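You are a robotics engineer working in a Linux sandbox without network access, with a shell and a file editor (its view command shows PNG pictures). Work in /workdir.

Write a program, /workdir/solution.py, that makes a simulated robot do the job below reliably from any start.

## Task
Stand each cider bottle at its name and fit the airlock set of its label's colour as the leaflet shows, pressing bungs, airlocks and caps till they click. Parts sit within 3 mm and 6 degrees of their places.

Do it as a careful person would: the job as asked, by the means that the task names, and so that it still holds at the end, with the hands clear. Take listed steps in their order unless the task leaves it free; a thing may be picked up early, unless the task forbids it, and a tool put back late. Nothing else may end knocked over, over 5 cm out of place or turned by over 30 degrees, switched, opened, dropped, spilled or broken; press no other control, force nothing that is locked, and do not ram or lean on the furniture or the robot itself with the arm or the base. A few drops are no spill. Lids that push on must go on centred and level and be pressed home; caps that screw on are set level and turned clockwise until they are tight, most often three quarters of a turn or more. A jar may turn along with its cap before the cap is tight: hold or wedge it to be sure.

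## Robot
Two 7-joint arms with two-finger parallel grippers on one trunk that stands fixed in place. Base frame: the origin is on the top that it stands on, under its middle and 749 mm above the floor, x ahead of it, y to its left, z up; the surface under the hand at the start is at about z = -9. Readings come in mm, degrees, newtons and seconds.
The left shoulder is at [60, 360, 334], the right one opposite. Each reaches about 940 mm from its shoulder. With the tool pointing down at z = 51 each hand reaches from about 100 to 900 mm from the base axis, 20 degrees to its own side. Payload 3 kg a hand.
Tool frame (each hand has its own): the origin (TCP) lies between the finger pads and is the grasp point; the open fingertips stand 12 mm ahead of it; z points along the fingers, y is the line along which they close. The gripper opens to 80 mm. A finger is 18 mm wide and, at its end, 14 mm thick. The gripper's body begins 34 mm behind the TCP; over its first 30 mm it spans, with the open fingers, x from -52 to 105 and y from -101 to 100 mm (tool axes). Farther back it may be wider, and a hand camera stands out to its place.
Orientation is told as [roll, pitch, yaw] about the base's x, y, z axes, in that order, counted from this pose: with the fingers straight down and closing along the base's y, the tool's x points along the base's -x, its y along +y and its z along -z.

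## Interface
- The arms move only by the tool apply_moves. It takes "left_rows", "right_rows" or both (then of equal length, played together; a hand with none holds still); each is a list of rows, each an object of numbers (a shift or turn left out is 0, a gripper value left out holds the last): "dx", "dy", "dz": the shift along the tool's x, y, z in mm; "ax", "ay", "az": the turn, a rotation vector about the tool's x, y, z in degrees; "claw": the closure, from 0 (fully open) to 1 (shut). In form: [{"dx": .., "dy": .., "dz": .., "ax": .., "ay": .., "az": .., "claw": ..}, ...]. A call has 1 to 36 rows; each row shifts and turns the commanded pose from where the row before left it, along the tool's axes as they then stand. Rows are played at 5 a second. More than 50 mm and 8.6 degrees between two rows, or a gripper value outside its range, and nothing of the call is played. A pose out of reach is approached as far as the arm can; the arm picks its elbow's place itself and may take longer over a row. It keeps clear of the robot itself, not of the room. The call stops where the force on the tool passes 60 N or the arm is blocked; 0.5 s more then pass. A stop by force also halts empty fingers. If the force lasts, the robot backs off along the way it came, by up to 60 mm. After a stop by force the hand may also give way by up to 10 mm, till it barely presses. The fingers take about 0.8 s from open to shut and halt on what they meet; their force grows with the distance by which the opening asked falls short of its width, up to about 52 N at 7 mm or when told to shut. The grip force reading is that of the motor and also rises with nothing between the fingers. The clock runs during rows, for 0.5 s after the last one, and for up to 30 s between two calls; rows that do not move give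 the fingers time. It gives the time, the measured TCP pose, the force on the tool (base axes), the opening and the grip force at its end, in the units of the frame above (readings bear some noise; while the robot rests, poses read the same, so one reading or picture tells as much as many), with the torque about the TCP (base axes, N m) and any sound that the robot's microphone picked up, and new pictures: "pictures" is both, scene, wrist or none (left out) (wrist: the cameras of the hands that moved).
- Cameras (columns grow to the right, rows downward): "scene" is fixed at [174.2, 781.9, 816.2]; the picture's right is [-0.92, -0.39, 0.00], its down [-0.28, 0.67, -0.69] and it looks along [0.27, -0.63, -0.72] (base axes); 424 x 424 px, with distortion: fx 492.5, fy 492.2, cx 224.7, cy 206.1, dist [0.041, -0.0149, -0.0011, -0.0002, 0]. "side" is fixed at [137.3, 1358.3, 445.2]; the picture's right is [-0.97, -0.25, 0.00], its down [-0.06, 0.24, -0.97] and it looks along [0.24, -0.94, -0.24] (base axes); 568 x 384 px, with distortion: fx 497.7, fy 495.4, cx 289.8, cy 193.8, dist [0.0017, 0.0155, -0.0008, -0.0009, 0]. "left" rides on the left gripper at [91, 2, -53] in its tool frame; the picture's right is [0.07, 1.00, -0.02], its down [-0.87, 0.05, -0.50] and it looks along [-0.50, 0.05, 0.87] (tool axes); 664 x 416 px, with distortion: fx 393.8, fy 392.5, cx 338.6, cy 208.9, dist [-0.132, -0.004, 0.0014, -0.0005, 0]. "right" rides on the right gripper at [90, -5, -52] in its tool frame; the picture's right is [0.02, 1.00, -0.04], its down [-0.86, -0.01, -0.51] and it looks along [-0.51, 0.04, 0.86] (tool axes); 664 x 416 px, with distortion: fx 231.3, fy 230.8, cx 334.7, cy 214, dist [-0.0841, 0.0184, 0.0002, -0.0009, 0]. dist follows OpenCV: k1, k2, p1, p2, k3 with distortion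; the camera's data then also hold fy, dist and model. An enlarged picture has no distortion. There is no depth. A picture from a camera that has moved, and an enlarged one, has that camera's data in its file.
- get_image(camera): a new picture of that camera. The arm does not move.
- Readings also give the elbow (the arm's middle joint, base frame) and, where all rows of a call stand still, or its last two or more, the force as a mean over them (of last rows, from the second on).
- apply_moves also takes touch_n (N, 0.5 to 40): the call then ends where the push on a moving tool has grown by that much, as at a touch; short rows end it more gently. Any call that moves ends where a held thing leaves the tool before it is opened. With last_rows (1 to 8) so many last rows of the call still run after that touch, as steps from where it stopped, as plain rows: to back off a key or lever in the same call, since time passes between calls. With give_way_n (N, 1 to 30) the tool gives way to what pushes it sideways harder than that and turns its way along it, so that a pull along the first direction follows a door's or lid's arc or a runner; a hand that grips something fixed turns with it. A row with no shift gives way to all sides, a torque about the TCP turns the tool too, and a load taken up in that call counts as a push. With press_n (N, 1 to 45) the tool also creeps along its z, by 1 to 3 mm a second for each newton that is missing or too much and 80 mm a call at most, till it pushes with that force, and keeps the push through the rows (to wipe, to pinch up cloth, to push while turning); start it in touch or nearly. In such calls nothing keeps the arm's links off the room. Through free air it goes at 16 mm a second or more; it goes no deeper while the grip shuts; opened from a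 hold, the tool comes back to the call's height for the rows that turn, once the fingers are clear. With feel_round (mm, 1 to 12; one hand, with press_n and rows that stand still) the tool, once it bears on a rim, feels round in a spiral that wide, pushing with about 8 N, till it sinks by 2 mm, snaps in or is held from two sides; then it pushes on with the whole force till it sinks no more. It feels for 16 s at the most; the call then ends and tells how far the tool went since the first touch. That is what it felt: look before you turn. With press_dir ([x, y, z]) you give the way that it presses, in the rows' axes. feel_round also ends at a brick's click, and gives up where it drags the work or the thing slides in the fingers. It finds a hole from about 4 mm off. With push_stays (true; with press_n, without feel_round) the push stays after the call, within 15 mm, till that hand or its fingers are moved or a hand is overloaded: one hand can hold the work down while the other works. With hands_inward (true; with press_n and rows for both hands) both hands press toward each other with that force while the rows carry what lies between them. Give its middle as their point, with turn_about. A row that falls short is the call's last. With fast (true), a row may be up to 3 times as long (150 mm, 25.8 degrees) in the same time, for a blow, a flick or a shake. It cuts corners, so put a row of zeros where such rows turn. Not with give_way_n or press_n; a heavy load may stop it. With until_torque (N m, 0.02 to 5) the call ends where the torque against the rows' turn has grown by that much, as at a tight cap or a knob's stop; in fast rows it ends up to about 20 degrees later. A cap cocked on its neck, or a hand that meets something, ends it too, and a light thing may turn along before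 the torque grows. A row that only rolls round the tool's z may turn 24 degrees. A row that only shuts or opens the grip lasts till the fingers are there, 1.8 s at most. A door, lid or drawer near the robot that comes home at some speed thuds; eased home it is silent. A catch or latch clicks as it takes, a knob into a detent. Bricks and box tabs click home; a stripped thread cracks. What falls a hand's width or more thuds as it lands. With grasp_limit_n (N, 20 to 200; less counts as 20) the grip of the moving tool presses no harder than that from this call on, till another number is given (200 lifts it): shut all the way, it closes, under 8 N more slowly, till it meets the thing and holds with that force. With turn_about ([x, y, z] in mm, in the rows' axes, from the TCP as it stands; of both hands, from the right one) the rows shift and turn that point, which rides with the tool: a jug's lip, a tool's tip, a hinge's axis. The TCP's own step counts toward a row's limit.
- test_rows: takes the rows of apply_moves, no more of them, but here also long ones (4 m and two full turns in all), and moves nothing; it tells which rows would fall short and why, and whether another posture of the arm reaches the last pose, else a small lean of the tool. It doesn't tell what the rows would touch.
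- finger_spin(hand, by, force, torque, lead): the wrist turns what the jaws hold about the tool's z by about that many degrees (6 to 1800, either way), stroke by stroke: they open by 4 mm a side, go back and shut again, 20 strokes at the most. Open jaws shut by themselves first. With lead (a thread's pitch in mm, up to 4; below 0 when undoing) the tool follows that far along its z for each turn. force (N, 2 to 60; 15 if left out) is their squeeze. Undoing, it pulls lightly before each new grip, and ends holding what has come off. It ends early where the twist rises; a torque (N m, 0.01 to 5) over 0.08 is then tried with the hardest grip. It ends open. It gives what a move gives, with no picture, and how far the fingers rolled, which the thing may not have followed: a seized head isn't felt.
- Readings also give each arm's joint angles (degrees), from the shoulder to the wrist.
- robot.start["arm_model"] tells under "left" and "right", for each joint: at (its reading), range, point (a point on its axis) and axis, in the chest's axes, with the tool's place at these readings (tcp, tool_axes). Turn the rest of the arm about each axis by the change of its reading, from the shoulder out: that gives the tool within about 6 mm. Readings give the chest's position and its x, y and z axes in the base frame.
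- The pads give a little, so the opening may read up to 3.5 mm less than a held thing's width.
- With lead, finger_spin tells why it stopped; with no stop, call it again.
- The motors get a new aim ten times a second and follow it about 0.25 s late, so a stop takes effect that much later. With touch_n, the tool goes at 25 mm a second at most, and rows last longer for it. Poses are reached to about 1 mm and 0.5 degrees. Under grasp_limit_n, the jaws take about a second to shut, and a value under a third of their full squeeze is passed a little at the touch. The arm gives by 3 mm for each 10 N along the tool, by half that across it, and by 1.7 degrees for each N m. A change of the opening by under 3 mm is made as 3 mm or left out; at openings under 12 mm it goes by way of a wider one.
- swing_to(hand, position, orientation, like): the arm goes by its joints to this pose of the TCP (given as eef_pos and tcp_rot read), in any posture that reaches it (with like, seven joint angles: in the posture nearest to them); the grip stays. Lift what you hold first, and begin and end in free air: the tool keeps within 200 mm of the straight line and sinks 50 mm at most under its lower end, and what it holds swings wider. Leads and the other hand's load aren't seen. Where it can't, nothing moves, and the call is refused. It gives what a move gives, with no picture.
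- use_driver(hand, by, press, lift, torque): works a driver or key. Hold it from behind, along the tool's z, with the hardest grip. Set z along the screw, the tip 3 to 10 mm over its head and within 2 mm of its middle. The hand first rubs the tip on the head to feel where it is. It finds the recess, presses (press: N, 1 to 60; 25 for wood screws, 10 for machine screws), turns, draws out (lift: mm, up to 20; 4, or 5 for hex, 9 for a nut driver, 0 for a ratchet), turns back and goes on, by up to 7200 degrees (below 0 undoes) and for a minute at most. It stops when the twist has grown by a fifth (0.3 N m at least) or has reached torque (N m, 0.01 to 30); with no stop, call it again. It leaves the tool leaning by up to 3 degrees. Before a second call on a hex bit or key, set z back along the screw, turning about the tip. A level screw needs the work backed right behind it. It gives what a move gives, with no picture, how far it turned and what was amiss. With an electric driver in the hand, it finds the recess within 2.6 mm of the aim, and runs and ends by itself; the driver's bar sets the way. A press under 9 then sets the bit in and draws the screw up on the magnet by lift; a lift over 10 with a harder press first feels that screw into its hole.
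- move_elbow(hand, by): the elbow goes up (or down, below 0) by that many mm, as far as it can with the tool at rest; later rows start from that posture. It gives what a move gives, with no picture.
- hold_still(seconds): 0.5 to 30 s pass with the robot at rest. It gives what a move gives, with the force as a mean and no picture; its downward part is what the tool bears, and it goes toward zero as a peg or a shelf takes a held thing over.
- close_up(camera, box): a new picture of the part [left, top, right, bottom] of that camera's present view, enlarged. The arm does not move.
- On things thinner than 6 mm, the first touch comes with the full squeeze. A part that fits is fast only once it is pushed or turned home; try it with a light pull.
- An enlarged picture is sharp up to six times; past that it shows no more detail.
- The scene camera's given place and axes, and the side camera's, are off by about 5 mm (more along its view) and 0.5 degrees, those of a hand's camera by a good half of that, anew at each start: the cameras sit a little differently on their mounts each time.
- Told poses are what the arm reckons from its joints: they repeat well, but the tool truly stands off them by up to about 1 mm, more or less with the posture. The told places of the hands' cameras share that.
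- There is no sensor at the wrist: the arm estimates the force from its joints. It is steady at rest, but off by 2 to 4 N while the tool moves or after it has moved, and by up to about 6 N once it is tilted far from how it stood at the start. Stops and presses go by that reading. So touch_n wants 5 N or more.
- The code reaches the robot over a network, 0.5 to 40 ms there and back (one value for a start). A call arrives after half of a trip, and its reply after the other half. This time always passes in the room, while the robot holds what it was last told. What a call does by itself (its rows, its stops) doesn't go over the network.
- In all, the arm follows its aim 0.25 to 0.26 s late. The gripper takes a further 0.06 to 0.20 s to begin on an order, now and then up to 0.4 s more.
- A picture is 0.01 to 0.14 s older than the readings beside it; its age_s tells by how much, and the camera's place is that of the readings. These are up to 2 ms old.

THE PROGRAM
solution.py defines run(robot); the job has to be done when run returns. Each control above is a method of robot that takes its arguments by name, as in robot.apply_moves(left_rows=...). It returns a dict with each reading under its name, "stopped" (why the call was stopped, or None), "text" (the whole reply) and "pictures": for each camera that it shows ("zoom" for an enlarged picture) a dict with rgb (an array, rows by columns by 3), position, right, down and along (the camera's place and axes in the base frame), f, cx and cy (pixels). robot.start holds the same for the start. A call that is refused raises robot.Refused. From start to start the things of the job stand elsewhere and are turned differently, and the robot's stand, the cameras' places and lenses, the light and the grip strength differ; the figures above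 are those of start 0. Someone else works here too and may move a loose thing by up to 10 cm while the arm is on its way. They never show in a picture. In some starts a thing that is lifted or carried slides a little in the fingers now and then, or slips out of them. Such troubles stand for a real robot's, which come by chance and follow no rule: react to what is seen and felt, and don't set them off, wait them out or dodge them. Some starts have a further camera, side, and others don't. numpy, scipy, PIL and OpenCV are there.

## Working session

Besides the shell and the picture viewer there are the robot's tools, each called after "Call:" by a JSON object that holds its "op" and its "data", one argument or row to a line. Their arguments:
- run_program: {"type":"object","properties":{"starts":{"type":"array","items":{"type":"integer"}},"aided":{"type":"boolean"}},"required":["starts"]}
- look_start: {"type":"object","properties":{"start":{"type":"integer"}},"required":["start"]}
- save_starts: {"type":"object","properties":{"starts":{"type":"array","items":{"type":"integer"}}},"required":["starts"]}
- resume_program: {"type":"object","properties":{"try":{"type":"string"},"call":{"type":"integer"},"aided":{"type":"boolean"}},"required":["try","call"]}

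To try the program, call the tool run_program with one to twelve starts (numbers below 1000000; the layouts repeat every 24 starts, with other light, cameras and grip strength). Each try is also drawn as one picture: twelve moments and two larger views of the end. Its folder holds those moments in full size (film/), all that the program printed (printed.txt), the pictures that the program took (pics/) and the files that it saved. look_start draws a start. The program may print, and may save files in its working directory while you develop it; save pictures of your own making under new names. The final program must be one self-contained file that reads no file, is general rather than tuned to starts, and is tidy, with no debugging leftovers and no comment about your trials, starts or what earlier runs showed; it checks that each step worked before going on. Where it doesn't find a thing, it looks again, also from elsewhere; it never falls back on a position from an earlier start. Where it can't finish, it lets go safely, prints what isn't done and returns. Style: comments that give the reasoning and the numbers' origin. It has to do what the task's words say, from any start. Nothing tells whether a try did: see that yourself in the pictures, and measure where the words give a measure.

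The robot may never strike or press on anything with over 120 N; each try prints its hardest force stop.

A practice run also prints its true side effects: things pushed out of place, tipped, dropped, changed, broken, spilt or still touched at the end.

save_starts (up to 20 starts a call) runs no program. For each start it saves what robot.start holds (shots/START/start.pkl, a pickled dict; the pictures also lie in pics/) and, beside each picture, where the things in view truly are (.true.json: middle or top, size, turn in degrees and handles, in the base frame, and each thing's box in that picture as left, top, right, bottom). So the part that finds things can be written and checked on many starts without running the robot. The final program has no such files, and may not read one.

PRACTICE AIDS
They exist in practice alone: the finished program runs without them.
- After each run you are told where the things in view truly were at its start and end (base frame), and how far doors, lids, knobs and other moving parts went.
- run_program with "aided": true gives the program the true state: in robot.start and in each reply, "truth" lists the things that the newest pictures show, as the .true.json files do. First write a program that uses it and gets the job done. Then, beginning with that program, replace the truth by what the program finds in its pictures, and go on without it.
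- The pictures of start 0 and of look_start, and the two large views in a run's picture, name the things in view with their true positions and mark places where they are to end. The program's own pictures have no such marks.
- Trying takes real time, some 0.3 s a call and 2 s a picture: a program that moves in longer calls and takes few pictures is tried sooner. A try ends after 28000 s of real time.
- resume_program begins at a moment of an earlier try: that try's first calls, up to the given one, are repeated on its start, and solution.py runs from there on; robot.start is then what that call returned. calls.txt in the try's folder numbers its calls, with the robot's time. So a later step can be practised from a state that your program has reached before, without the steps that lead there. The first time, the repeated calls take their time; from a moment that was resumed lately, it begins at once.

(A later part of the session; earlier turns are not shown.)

Call:
{"op": "run_program", "data": {
  "starts": [8028,8029,8030,8031,8032,8033,8034,8035,8036,8037,8038,8039]
}}

```text
start 8028: the program ran to its end; ended at 1335 s after 1105 calls; force stops 0; side effects: none; picture: runs/071_start8028/film.png
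truly, at the start (base frame, mm): bottle caddy middle [212.0, -101.0, 12.0], turned -3.0 degrees; apple cider bottle middle [183.0, 233.0, 68.0], turned 38.0 degrees; airlock bell middle [280.0, -249.0, 13.0], turned -35.0 degrees; pear cider bottle middle [448.0, 11.0, 68.0], turned 107.0 degrees; airlock bell middle [424.0, -72.0, 13.0], turned 146.0 degrees; cherry cider bottle middle [193.0, 81.0, 68.0], turned 32.0 degrees; airlock bell middle [352.0, -289.0, 13.0], turned -26.0 degrees; green bung middle [49.0, -498.0, 9.0], turned -51.0 degrees; green airlock middle [371.0, -613.0, 13.0], turned -61.0 degrees; green airlock cap middle [361.0, -396.0, 3.0], turned -83.0 degrees; yellow bung middle [215.0, -402.0, 9.0], turned 130.0 degrees; yellow airlock middle [492.0, -397.0, 44.0], turned 1.0 degrees; yellow airlock cap middle [285.0, -625.0, 3.0], turned 103.0 degrees; red bung middle [363.0, -489.0, 9.0], turned 27.0 degrees; red airlock middle [415.0, -483.0, 13.0], turned 21.0 degrees; red airlock cap middle [61.0, -606.0, 3.0], turned -129.0 degrees
truly, at the end (base frame, mm): bottle caddy middle [298.0, -151.0, 12.0], turned -4.0 degrees; apple cider bottle middle [202.0, -145.0, 76.0], turned 115.0 degrees; airlock bell middle [201.0, -145.0, 186.0], turned 46.0 degrees; pear cider bottle middle [298.0, -152.0, 76.0], turned -175.0 degrees; airlock bell middle [392.0, -157.0, 186.0], turned 65.0 degrees; cherry cider bottle middle [393.0, -156.0, 76.0], turned -58.0 degrees; airlock bell middle [298.0, -153.0, 186.0], turned -26.0 degrees; green bung middle [202.0, -145.0, 146.0], turned 111.0 degrees; green airlock middle [202.0, -145.0, 177.0], turned 89.0 degrees; green airlock cap middle [202.0, -145.0, 214.0], turned -163.0 degrees; yellow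 bung middle [298.0, -152.0, 146.0], turned 58.0 degrees; yellow airlock middle [298.0, -152.0, 177.0], turned 25.0 degrees; yellow airlock cap middle [298.0, -152.0, 214.0], turned -167.0 degrees; red bung middle [393.0, -156.0, 146.0], turned 66.0 degrees; red airlock middle [393.0, -156.0, 177.0], turned -160.0 degrees; red airlock cap middle [393.0, -156.0, 214.0], turned -20.0 degrees
Looking round: the views of the caddy do not agree.
Apple: done.
Pear: done.
Cherry: done.

start 8029: the program ran to its end; ended at 1028 s after 846 calls; force stops 0; side effects: none; picture: runs/071_start8029/film.png
truly, at the start (base frame, mm): bottle caddy middle [206.0, 92.0, 14.0], turned -86.0 degrees; apple cider bottle middle [195.0, 409.0, 72.0], turned 77.0 degrees; airlock bell middle [349.0, 221.0, 15.0], turned -112.0 degrees; pear cider bottle middle [390.0, 336.0, 72.0], turned -109.0 degrees; airlock bell middle [352.0, -50.0, 15.0], turned -151.0 degrees; cherry cider bottle middle [282.0, 529.0, 72.0], turned -48.0 degrees; airlock bell middle [499.0, 155.0, 15.0], turned 179.0 degrees; green bung middle [375.0, 171.0, 11.0], turned 74.0 degrees; green airlock middle [472.0, -317.0, 14.0], turned -84.0 degrees; green airlock cap middle [189.0, -233.0, 4.0], turned 104.0 degrees; yellow bung middle [108.0, -71.0, 11.0], turned -172.0 degrees; yellow airlock middle [536.0, -15.0, 14.0], turned 110.0 degrees; yellow airlock cap middle [336.0, -253.0, 4.0], turned -15.0 degrees; red bung middle [195.0, -141.0, 11.0], turned 63.0 degrees; red airlock middle [442.0, -86.0, 47.0], turned 40.0 degrees; red airlock cap middle [367.0, -162.0, 4.0], turned -54.0 degrees
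truly, at the end (base frame, mm): bottle caddy middle [206.0, 92.0, 14.0], turned -86.0 degrees; apple cider bottle middle [198.0, 189.0, 79.0], turned 97.0 degrees; airlock bell middle [213.0, -6.0, 194.0], turned -162.0 degrees; pear cider bottle middle [207.0, 92.0, 79.0], turned 81.0 degrees; airlock bell middle [208.0, 91.0, 194.0], turned -151.0 degrees; cherry cider bottle middle [212.0, -6.0, 79.0], turned -138.0 degrees; airlock bell middle [198.0, 189.0, 194.0], turned -132.0 degrees; green bung middle [198.0, 189.0, 152.0], turned 84.0 degrees; green airlock middle [198.0, 189.0, 184.0], turned -20.0 degrees; green airlock cap middle [198.0, 189.0, 222.0], turned 24.0 degrees; yellow bung middle [207.0, 92.0, 152.0], turned -143.0 degrees; yellow airlock middle [207.0, 92.0, 184.0], turned -2.0 degrees; yellow airlock cap middle [207.0, 92.0, 222.0], turned -65.0 degrees; red bung middle [212.0, -6.0, 152.0], turned 15.0 degrees; red airlock middle [212.0, -6.0, 184.0], turned -72.0 degrees; red airlock cap middle [212.0, -6.0, 222.0], turned -114.0 degrees
Apple: done.
Pear: done.
Cherry: done.

start 8030: the program ran to its end; ended at 1186 s after 984 calls; force stops 0; side effects: none; picture: runs/071_start8030/film.png
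truly, at the start (base frame, mm): bottle caddy middle [406.0, 122.0, 13.0], turned 86.0 degrees; apple cider bottle middle [195.0, 301.0, 71.0], turned -128.0 degrees; airlock bell middle [474.0, -14.0, 14.0], turned -7.0 degrees; pear cider bottle middle [511.0, 425.0, 71.0], turned -133.0 degrees; airlock bell middle [208.0, 59.0, 14.0], turned -60.0 degrees; cherry cider bottle middle [412.0, 374.0, 71.0], turned 103.0 degrees; airlock bell middle [536.0, 47.0, 14.0], turned -92.0 degrees; green bung middle [183.0, -57.0, 10.0], turned -81.0 degrees; green airlock middle [445.0, -327.0, 14.0], turned -128.0 degrees; green airlock cap middle [169.0, -158.0, 3.0], turned -101.0 degrees; yellow bung middle [317.0, -36.0, 10.0], turned 77.0 degrees; yellow airlock middle [499.0, -112.0, 14.0], turned 32.0 degrees; yellow airlock cap middle [268.0, -326.0, 3.0], turned -112.0 degrees; red bung middle [253.0, -159.0, 10.0], turned -62.0 degrees; red airlock middle [537.0, -203.0, 14.0], turned -17.0 degrees; red airlock cap middle [231.0, -77.0, 3.0], turned 96.0 degrees
truly, at the end (base frame, mm): bottle caddy middle [406.0, 122.0, 13.0], turned 86.0 degrees; apple cider bottle middle [399.0, 26.0, 78.0], turned -127.0 degrees; airlock bell middle [399.0, 27.0, 193.0], turned -46.0 degrees; pear cider bottle middle [407.0, 121.0, 78.0], turned -43.0 degrees; airlock bell middle [412.0, 221.0, 193.0], turned 40.0 degrees; cherry cider bottle middle [413.0, 221.0, 78.0], turned 163.0 degrees; airlock bell middle [408.0, 121.0, 193.0], turned -104.0 degrees; green bung middle [399.0, 26.0, 151.0], turned 88.0 degrees; green airlock middle [399.0, 26.0, 183.0], turned 73.0 degrees; green airlock cap middle [399.0, 26.0, 221.0], turned 29.0 degrees; yellow bung middle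 [407.0, 121.0, 151.0], turned 125.0 degrees; yellow airlock middle [407.0, 121.0, 183.0], turned -9.0 degrees; yellow airlock cap middle [407.0, 121.0, 221.0], turned 158.0 degrees; red bung middle [413.0, 221.0, 151.0], turned -172.0 degrees; red airlock middle [413.0, 221.0, 183.0], turned 53.0 degrees; red airlock cap middle [413.0, 221.0, 221.0], turned 21.0 degrees
Setback with the green airlock: the green airlock is not in the fingers.
Apple: done.
Pear: done.
Cherry: done.

start 8031: the program ran to its end; ended at 1023 s after 845 calls; force stops 0; side effects: none; picture: runs/071_start8031/film.png
truly, at the start (base frame, mm): bottle caddy middle [220.0, 130.0, 14.0], turned 81.0 degrees; apple cider bottle middle [319.0, 376.0, 69.0], turned 158.0 degrees; airlock bell middle [330.0, -5.0, 15.0], turned 35.0 degrees; pear cider bottle middle [501.0, 283.0, 69.0], turned 75.0 degrees; airlock bell middle [391.0, -47.0, 15.0], turned -46.0 degrees; cherry cider bottle middle [396.0, 476.0, 69.0], turned 113.0 degrees; airlock bell middle [53.0, -90.0, 15.0], turned 92.0 degrees; green bung middle [304.0, 98.0, 11.0], turned -112.0 degrees; green airlock middle [324.0, -220.0, 15.0], turned -169.0 degrees; green airlock cap middle [155.0, -160.0, 5.0], turned -20.0 degrees; yellow bung middle [287.0, -96.0, 11.0], turned -83.0 degrees; yellow airlock middle [369.0, -124.0, 15.0], turned -120.0 degrees; yellow airlock cap middle [260.0, -268.0, 5.0], turned -64.0 degrees; red bung middle [484.0, 130.0, 11.0], turned 16.0 degrees; red airlock middle [469.0, -123.0, 15.0], turned 161.0 degrees; red airlock cap middle [275.0, -175.0, 5.0], turned -102.0 degrees
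truly, at the end (base frame, mm): bottle caddy middle [220.0, 131.0, 14.0], turned 81.0 degrees; apple cider bottle middle [204.0, 39.0, 76.0], turned -122.0 degrees; airlock bell middle [221.0, 132.0, 185.0], turned 25.0 degrees; pear cider bottle middle [220.0, 131.0, 76.0], turned 175.0 degrees; airlock bell middle [233.0, 223.0, 185.0], turned -95.0 degrees; cherry cider bottle middle [234.0, 223.0, 76.0], turned 53.0 degrees; airlock bell middle [205.0, 38.0, 185.0], turned 100.0 degrees; green bung middle [204.0, 39.0, 145.0], turned -52.0 degrees; green airlock middle [204.0, 39.0, 176.0], turned -29.0 degrees; green airlock cap middle [204.0, 39.0, 212.0], turned -100.0 degrees; yellow bung middle [220.0, 131.0, 145.0], turned -126.0 degrees; yellow airlock middle [220.0, 131.0, 176.0], turned -49.0 degrees; yellow airlock cap middle [220.0, 131.0, 212.0], turned -154.0 degrees; red bung middle [234.0, 223.0, 145.0], turned 16.0 degrees; red airlock middle [234.0, 223.0, 176.0], turned -62.0 degrees; red airlock cap middle [234.0, 223.0, 212.0], turned -172.0 degrees
Apple: done.
Pear: done.
Cherry: done.

start 8032: the program ran to its end; ended at 1207 s after 968 calls; force stops 0; side effects: none; picture: runs/071_start8032/film.png
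truly, at the start (base frame, mm): bottle caddy middle [207.0, 107.0, 7.0], turned -103.0 degrees; apple cider bottle middle [338.0, 412.0, 65.0], turned -79.0 degrees; airlock bell middle [359.0, 167.0, 8.0], turned -92.0 degrees; pear cider bottle middle [506.0, 547.0, 65.0], turned -73.0 degrees; airlock bell middle [195.0, -142.0, 8.0], turned 171.0 degrees; cherry cider bottle middle [512.0, 303.0, 65.0], turned -116.0 degrees; airlock bell middle [140.0, -79.0, 8.0], turned -144.0 degrees; green bung middle [374.0, 340.0, 5.0], turned 149.0 degrees; green airlock middle [538.0, -202.0, 8.0], turned -73.0 degrees; green airlock cap middle [197.0, -248.0, -2.0], turned -131.0 degrees; yellow bung middle [313.0, 19.0, 5.0], turned -106.0 degrees; yellow airlock middle [434.0, -13.0, 8.0], turned -64.0 degrees; yellow airlock cap middle [33.0, -178.0, -2.0], turned -111.0 degrees; red bung middle [357.0, -19.0, 5.0], turned 5.0 degrees; red airlock middle [452.0, -221.0, 8.0], turned 52.0 degrees; red airlock cap middle [273.0, -198.0, -2.0], turned -129.0 degrees
truly, at the end (base frame, mm): bottle caddy middle [207.0, 107.0, 7.0], turned -103.0 degrees; apple cider bottle middle [231.0, 203.0, 73.0], turned -18.0 degrees; airlock bell middle [208.0, 107.0, 187.0], turned -4.0 degrees; pear cider bottle middle [207.0, 107.0, 73.0], turned -133.0 degrees; airlock bell middle [230.0, 203.0, 187.0], turned 151.0 degrees; cherry cider bottle middle [185.0, 13.0, 73.0], turned -176.0 degrees; airlock bell middle [185.0, 11.0, 187.0], turned -115.0 degrees; green bung middle [231.0, 203.0, 145.0], turned 166.0 degrees; green airlock middle [231.0, 203.0, 177.0], turned 9.0 degrees; green airlock cap middle [231.0, 203.0, 216.0], turned 127.0 degrees; yellow bung middle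 [207.0, 107.0, 145.0], turned -24.0 degrees; yellow airlock middle [207.0, 107.0, 177.0], turned 20.0 degrees; yellow airlock cap middle [207.0, 107.0, 216.0], turned 64.0 degrees; red bung middle [185.0, 13.0, 145.0], turned 133.0 degrees; red airlock middle [185.0, 13.0, 177.0], turned -64.0 degrees; red airlock cap middle [185.0, 13.0, 216.0], turned 51.0 degrees
Setback with the red bung: the red bung is not where it was.
Setback with the yellow cap: the yellow cap is not in the fingers.
Apple: done.
Pear: done.
Cherry: done.

start 8033: the program ran to its end; ended at 1274 s after 1004 calls; force stops 0; side effects: none; picture: runs/071_start8033/film.png
truly, at the start (base frame, mm): bottle caddy middle [266.0, 173.0, 8.0], turned -127.0 degrees; apple cider bottle middle [316.0, 399.0, 63.0], turned -144.0 degrees; airlock bell middle [233.0, -48.0, 9.0], turned 96.0 degrees; pear cider bottle middle [448.0, 302.0, 63.0], turned -69.0 degrees; airlock bell middle [204.0, 377.0, 9.0], turned 54.0 degrees; cherry cider bottle middle [360.0, 520.0, 63.0], turned 18.0 degrees; airlock bell middle [184.0, 4.0, 9.0], turned -84.0 degrees; green bung middle [249.0, -94.0, 5.0], turned -121.0 degrees; green airlock middle [365.0, -148.0, 39.0], turned -53.0 degrees; green airlock cap middle [105.0, -200.0, -2.0], turned -154.0 degrees; yellow bung middle [471.0, -150.0, 5.0], turned 35.0 degrees; yellow airlock middle [436.0, -23.0, 8.0], turned -39.0 degrees; yellow airlock cap middle [223.0, -177.0, -2.0], turned -91.0 degrees; red bung middle [520.0, 531.0, 5.0], turned -5.0 degrees; red airlock middle [344.0, -206.0, 39.0], turned 28.0 degrees; red airlock cap middle [211.0, -238.0, -2.0], turned 59.0 degrees
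truly, at the end (base frame, mm): bottle caddy middle [266.0, 174.0, 8.0], turned -127.0 degrees; apple cider bottle middle [321.0, 250.0, 70.0], turned -114.0 degrees; airlock bell middle [266.0, 173.0, 180.0], turned 86.0 degrees; pear cider bottle middle [267.0, 173.0, 70.0], turned 61.0 degrees; airlock bell middle [210.0, 98.0, 180.0], turned 15.0 degrees; cherry cider bottle middle [211.0, 99.0, 70.0], turned -62.0 degrees; airlock bell middle [321.0, 249.0, 180.0], turned -94.0 degrees; green bung middle [321.0, 250.0, 140.0], turned 165.0 degrees; green airlock middle [321.0, 250.0, 171.0], turned 37.0 degrees; green airlock cap middle [321.0, 250.0, 207.0], turned 156.0 degrees; yellow bung middle [267.0, 173.0, 140.0], turned -14.0 degrees; yellow airlock middle [267.0, 173.0, 171.0], turned -51.0 degrees; yellow airlock cap middle [267.0, 173.0, 207.0], turned -71.0 degrees; red bung middle [211.0, 99.0, 140.0], turned -75.0 degrees; red airlock middle [211.0, 99.0, 171.0], turned -2.0 degrees; red airlock cap middle [211.0, 99.0, 207.0], turned -40.0 degrees
Apple: done.
Pear: done.
Cherry: done.

start 8034: the simulator could not run this start; take another

start 8035: the program ran to its end; ended at 1049 s after 843 calls; force stops 0; side effects: none; picture: runs/071_start8035/film.png
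truly, at the start (base frame, mm): bottle caddy middle [222.0, 122.0, 9.0], turned 76.0 degrees; apple cider bottle middle [246.0, 387.0, 68.0], turned -155.0 degrees; airlock bell middle [123.0, -174.0, 10.0], turned 176.0 degrees; pear cider bottle middle [401.0, 306.0, 68.0], turned 170.0 degrees; airlock bell middle [436.0, 363.0, 10.0], turned 67.0 degrees; cherry cider bottle middle [302.0, 504.0, 68.0], turned -136.0 degrees; airlock bell middle [486.0, 418.0, 10.0], turned 144.0 degrees; green bung middle [318.0, 125.0, 7.0], turned -86.0 degrees; green airlock middle [344.0, -221.0, 10.0], turned -170.0 degrees; green airlock cap middle [117.0, -242.0, 0.0], turned 64.0 degrees; yellow bung middle [109.0, -38.0, 7.0], turned 74.0 degrees; yellow airlock middle [479.0, -17.0, 43.0], turned 135.0 degrees; yellow airlock cap middle [210.0, -186.0, 0.0], turned 137.0 degrees; red bung middle [257.0, -83.0, 7.0], turned -25.0 degrees; red airlock middle [371.0, -53.0, 10.0], turned 77.0 degrees; red airlock cap middle [388.0, -285.0, 0.0], turned 129.0 degrees
truly, at the end (base frame, mm): bottle caddy middle [222.0, 122.0, 9.0], turned 77.0 degrees; apple cider bottle middle [200.0, 25.0, 75.0], turned -95.0 degrees; airlock bell middle [246.0, 217.0, 191.0], turned 174.0 degrees; pear cider bottle middle [221.0, 122.0, 75.0], turned 170.0 degrees; airlock bell middle [223.0, 123.0, 191.0], turned 147.0 degrees; cherry cider bottle middle [246.0, 217.0, 75.0], turned 164.0 degrees; airlock bell middle [200.0, 26.0, 191.0], turned 94.0 degrees; green bung middle [200.0, 25.0, 149.0], turned -35.0 degrees; green airlock middle [200.0, 25.0, 181.0], turned -40.0 degrees; green airlock cap middle [200.0, 25.0, 220.0], turned 4.0 degrees; yellow bung middle [221.0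, 122.0, 149.0], turned 165.0 degrees; yellow airlock middle [221.0, 122.0, 181.0], turned 165.0 degrees; yellow airlock cap middle [221.0, 122.0, 220.0], turned 97.0 degrees; red bung middle [246.0, 217.0, 149.0], turned -4.0 degrees; red airlock middle [246.0, 217.0, 181.0], turned 0.0 degrees; red airlock cap middle [246.0, 217.0, 220.0], turned 88.0 degrees
Setback with the white bell: the white bell is not where it was.
Setback with the green cap: the arm did not get where it was sent.
Apple: done.
Pear: done.
Cherry: done.

start 8036: the program ran to its end; ended at 1161 s after 958 calls; force stops 0; side effects: none; picture: runs/071_start8036/film.png
truly, at the start (base frame, mm): bottle caddy middle [392.0, 170.0, 15.0], turned 84.0 degrees; apple cider bottle middle [544.0, 388.0, 71.0], turned -67.0 degrees; airlock bell middle [457.0, 2.0, 16.0], turned -77.0 degrees; pear cider bottle middle [337.0, 559.0, 71.0], turned -9.0 degrees; airlock bell middle [77.0, -101.0, 16.0], turned 135.0 degrees; cherry cider bottle middle [276.0, 313.0, 71.0], turned 110.0 degrees; airlock bell middle [238.0, 53.0, 16.0], turned 103.0 degrees; green bung middle [291.0, 225.0, 12.0], turned -101.0 degrees; green airlock middle [310.0, -303.0, 15.0], turned -96.0 degrees; green airlock cap middle [327.0, -43.0, 5.0], turned 106.0 degrees; yellow bung middle [315.0, 381.0, 12.0], turned 56.0 degrees; yellow airlock middle [228.0, -124.0, 15.0], turned 81.0 degrees; yellow airlock cap middle [54.0, -158.0, 5.0], turned 39.0 degrees; red bung middle [234.0, -21.0, 12.0], turned -5.0 degrees; red airlock middle [322.0, -192.0, 15.0], turned 126.0 degrees; red airlock cap middle [179.0, -154.0, 5.0], turned -89.0 degrees
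truly, at the end (base frame, mm): bottle caddy middle [392.0, 170.0, 15.0], turned 84.0 degrees; apple cider bottle middle [383.0, 76.0, 79.0], turned 155.0 degrees; airlock bell middle [384.0, 77.0, 190.0], turned 112.0 degrees; pear cider bottle middle [392.0, 169.0, 79.0], turned -75.0 degrees; airlock bell middle [400.0, 264.0, 190.0], turned -130.0 degrees; cherry cider bottle middle [402.0, 264.0, 79.0], turned 70.0 degrees; airlock bell middle [394.0, 169.0, 190.0], turned -24.0 degrees; green bung middle [383.0, 76.0, 149.0], turned 12.0 degrees; green airlock middle [383.0, 76.0, 181.0], turned -9.0 degrees; green airlock cap middle [383.0, 76.0, 218.0], turned 35.0 degrees; yellow bung middle [392.0, 169.0, 149.0], turned 154.0 degrees; yellow airlock middle [392.0, 169.0, 181.0], turned -10.0 degrees; yellow airlock cap middle [392.0, 169.0, 218.0], turned -50.0 degrees; red bung middle [402.0, 264.0, 149.0], turned 43.0 degrees; red airlock middle [402.0, 264.0, 181.0], turned 7.0 degrees; red airlock cap middle [402.0, 264.0, 218.0], turned -38.0 degrees
Setback with the white bell: the white bell is not where it was.
Setback with the white bell: the white bell is not in the fingers.
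Apple: done.
Pear: done.
Cherry: done.

start 8037: the program ran to its end; ended at 1172 s after 968 calls; force stops 0; side effects: none; picture: runs/071_start8037/film.png
truly, at the start (base frame, mm): bottle caddy middle [250.0, -55.0, 12.0], turned 180.0 degrees; apple cider bottle middle [481.0, 137.0, 70.0], turned 109.0 degrees; airlock bell middle [436.0, -86.0, 13.0], turned -147.0 degrees; pear cider bottle middle [220.0, 171.0, 70.0], turned -37.0 degrees; airlock bell middle [372.0, 168.0, 13.0], turned 98.0 degrees; cherry cider bottle middle [283.0, 326.0, 70.0], turned -135.0 degrees; airlock bell middle [230.0, -247.0, 13.0], turned -66.0 degrees; green bung middle [306.0, -177.0, 9.0], turned 74.0 degrees; green airlock middle [565.0, -367.0, 13.0], turned 59.0 degrees; green airlock cap middle [206.0, -494.0, 2.0], turned 19.0 degrees; yellow bung middle [218.0, -307.0, 9.0], turned 9.0 degrees; yellow airlock middle [309.0, -230.0, 13.0], turned 34.0 degrees; yellow airlock cap middle [355.0, -381.0, 2.0], turned 3.0 degrees; red bung middle [482.0, -24.0, 9.0], turned -120.0 degrees; red airlock middle [532.0, -192.0, 13.0], turned 87.0 degrees; red airlock cap middle [318.0, -328.0, 2.0], turned 143.0 degrees
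truly, at the end (base frame, mm): bottle caddy middle [250.0, -55.0, 12.0], turned 180.0 degrees; apple cider bottle middle [349.0, -55.0, 78.0], turned 109.0 degrees; airlock bell middle [151.0, -55.0, 194.0], turned -157.0 degrees; pear cider bottle middle [251.0, -55.0, 78.0], turned -127.0 degrees; airlock bell middle [349.0, -56.0, 194.0], turned 68.0 degrees; cherry cider bottle middle [151.0, -55.0, 78.0], turned -75.0 degrees; airlock bell middle [252.0, -56.0, 194.0], turned -146.0 degrees; green bung middle [349.0, -55.0, 151.0], turned -65.0 degrees; green airlock middle [349.0, -55.0, 184.0], turned 32.0 degrees; green airlock cap middle [349.0, -55.0, 222.0], turned 89.0 degrees; yellow bung middle [251.0, -55.0, 151.0], turned -80.0 degrees; yellow airlock middle [251.0, -55.0, 184.0], turned -50.0 degrees; yellow airlock cap middle [251.0, -55.0, 222.0], turned -141.0 degrees; red bung middle [151.0, -55.0, 151.0], turned -161.0 degrees; red airlock middle [151.0, -55.0, 184.0], turned 85.0 degrees; red airlock cap middle [151.0, -55.0, 222.0], turned -147.0 degrees
Setback with the yellow bung: the yellow bung is not where it was.
Apple: done.
Pear: done.
Cherry: done.

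start 8038: the program ran to its end; ended at 1230 s after 986 calls; force stops 0; side effects: none; picture: runs/071_start8038/film.png
truly, at the start (base frame, mm): bottle caddy middle [271.0, 147.0, 6.0], turned -86.0 degrees; apple cider bottle middle [409.0, 420.0, 63.0], turned -39.0 degrees; airlock bell middle [363.0, -30.0, 7.0], turned 19.0 degrees; pear cider bottle middle [438.0, 251.0, 63.0], turned -100.0 degrees; airlock bell middle [159.0, 58.0, 7.0], turned -46.0 degrees; cherry cider bottle middle [318.0, 363.0, 63.0], turned -89.0 degrees; airlock bell middle [205.0, -45.0, 7.0], turned 53.0 degrees; green bung middle [365.0, 208.0, 3.0], turned 143.0 degrees; green airlock middle [550.0, -248.0, 7.0], turned -136.0 degrees; green airlock cap middle [352.0, -301.0, -3.0], turned -165.0 degrees; yellow bung middle [148.0, -145.0, 3.0], turned -119.0 degrees; yellow airlock middle [413.0, 97.0, 7.0], turned -51.0 degrees; yellow airlock cap middle [265.0, -151.0, -3.0], turned 37.0 degrees; red bung middle [231.0, 326.0, 3.0], turned -84.0 degrees; red airlock middle [521.0, -35.0, 7.0], turned 86.0 degrees; red airlock cap middle [284.0, -303.0, -3.0], turned 27.0 degrees
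truly, at the end (base frame, mm): bottle caddy middle [271.0, 147.0, 6.0], turned -86.0 degrees; apple cider bottle middle [263.0, 243.0, 70.0], turned 71.0 degrees; airlock bell middle [270.0, 148.0, 182.0], turned 70.0 degrees; pear cider bottle middle [270.0, 148.0, 70.0], turned -99.0 degrees; airlock bell middle [281.0, 52.0, 182.0], turned 54.0 degrees; cherry cider bottle middle [280.0, 52.0, 70.0], turned -18.0 degrees; airlock bell middle [264.0, 242.0, 182.0], turned 173.0 degrees; green bung middle [263.0, 243.0, 141.0], turned 83.0 degrees; green airlock middle [263.0, 243.0, 172.0], turned 3.0 degrees; green airlock cap middle [263.0, 243.0, 210.0], turned 163.0 degrees; yellow bung middle [270.0, 148.0, 141.0], turned -148.0 degrees; yellow airlock middle [270.0, 148.0, 172.0], turned 16.0 degrees; yellow airlock cap middle [270.0, 148.0, 210.0], turned 27.0 degrees; red bung middle [280.0, 52.0, 141.0], turned -16.0 degrees; red airlock middle [280.0, 52.0, 172.0], turned -31.0 degrees; red airlock cap middle [280.0, 52.0, 211.0], turned 96.0 degrees
Setback with the red bung: the red bung is not where it was.
Apple: done.
Pear: done.
Cherry: done.

start 8039: the program ran to its end; ended at 1137 s after 934 calls; force stops 0; side effects: none; picture: runs/071_start8039/film.png
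truly, at the start (base frame, mm): bottle caddy middle [319.0, 135.0, 6.0], turned -99.0 degrees; apple cider bottle middle [317.0, 506.0, 64.0], turned 123.0 degrees; airlock bell middle [335.0, -131.0, 7.0], turned 119.0 degrees; pear cider bottle middle [338.0, 345.0, 64.0], turned -83.0 degrees; airlock bell middle [503.0, 87.0, 7.0], turned -103.0 degrees; cherry cider bottle middle [171.0, 273.0, 64.0], turned 73.0 degrees; airlock bell middle [142.0, 40.0, 7.0], turned 14.0 degrees; green bung middle [103.0, -208.0, 3.0], turned -118.0 degrees; green airlock middle [278.0, -403.0, 7.0], turned 32.0 degrees; green airlock cap middle [328.0, -215.0, -4.0], turned -113.0 degrees; yellow bung middle [499.0, 251.0, 3.0], turned 30.0 degrees; yellow airlock middle [508.0, 3.0, 7.0], turned -58.0 degrees; yellow airlock cap middle [243.0, -315.0, -4.0], turned -109.0 degrees; red bung middle [488.0, -97.0, 3.0], turned -160.0 degrees; red airlock middle [241.0, -118.0, 7.0], turned -83.0 degrees; red airlock cap middle [169.0, -240.0, -4.0], turned -107.0 degrees
truly, at the end (base frame, mm): bottle caddy middle [320.0, 136.0, 6.0], turned -99.0 degrees; apple cider bottle middle [336.0, 234.0, 72.0], turned 83.0 degrees; airlock bell middle [318.0, 136.0, 186.0], turned 139.0 degrees; pear cider bottle middle [320.0, 137.0, 72.0], turned -123.0 degrees; airlock bell middle [336.0, 233.0, 186.0], turned 16.0 degrees; cherry cider bottle middle [305.0, 40.0, 72.0], turned 103.0 degrees; airlock bell middle [306.0, 39.0, 186.0], turned -16.0 degrees; green bung middle [336.0, 234.0, 144.0], turned 164.0 degrees; green airlock middle [336.0, 234.0, 176.0], turned -10.0 degrees; green airlock cap middle [336.0, 234.0, 215.0], turned 27.0 degrees; yellow bung middle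 [320.0, 137.0, 144.0], turned -94.0 degrees; yellow airlock middle [320.0, 137.0, 176.0], turned -179.0 degrees; yellow airlock cap middle [320.0, 137.0, 215.0], turned -179.0 degrees; red bung middle [305.0, 40.0, 144.0], turned 173.0 degrees; red airlock middle [305.0, 40.0, 176.0], turned -26.0 degrees; red airlock cap middle [305.0, 40.0, 215.0], turned -167.0 degrees
Apple: done.
Pear: done.
Cherry: done.
```

View /workdir/runs/071_start8028/film.png

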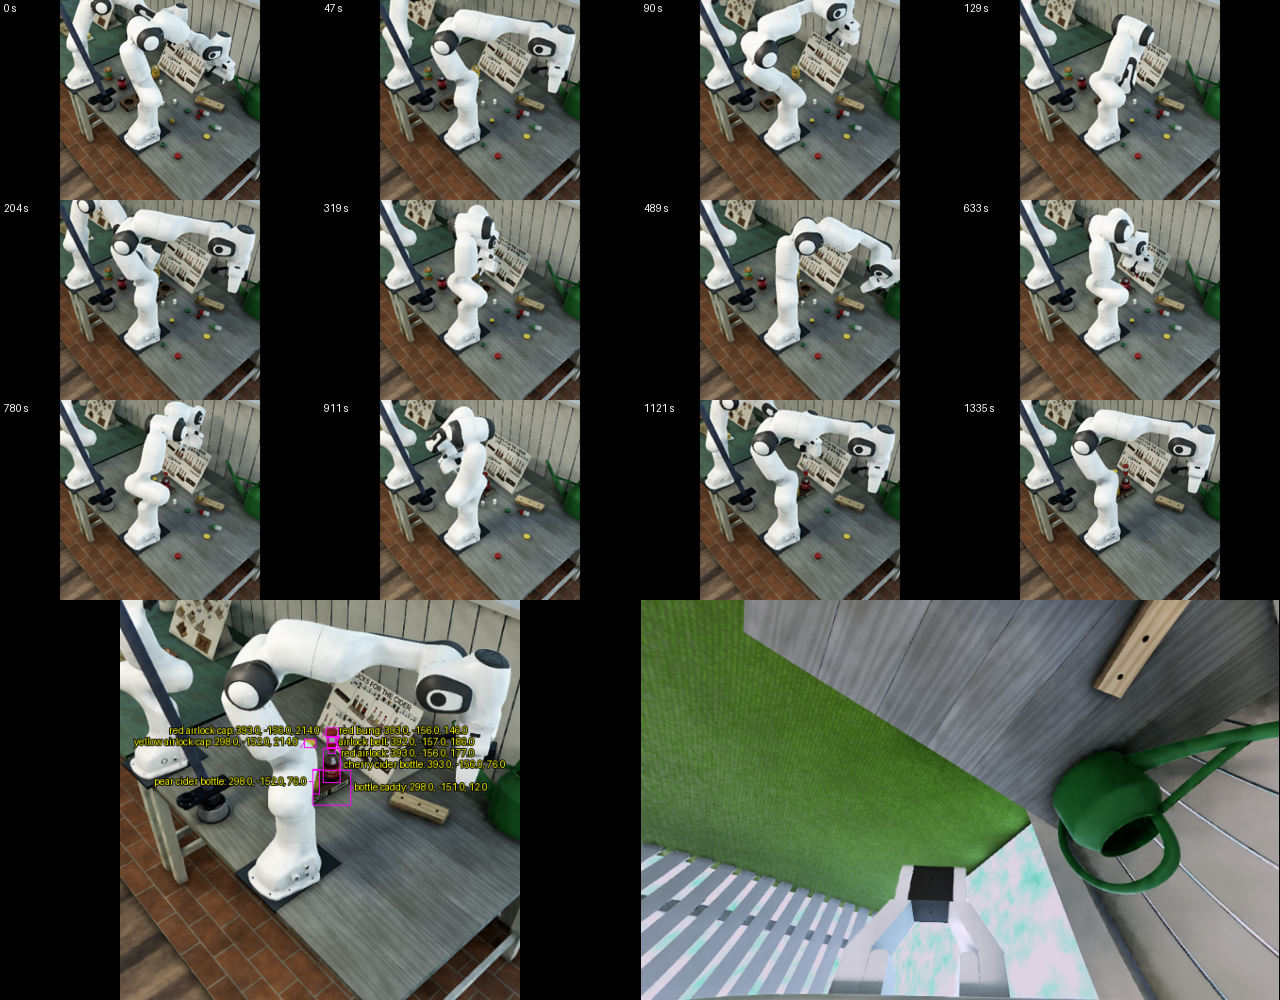

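```bash
cd /workdir && cmp solution.py runs/071_start8039/solution.py && cmp solution.py data/final_v6.py && echo "same as tested"; grep -cE "note\(|truth|pickle|imwrite" solution.py
```

```text
same as tested
0
```

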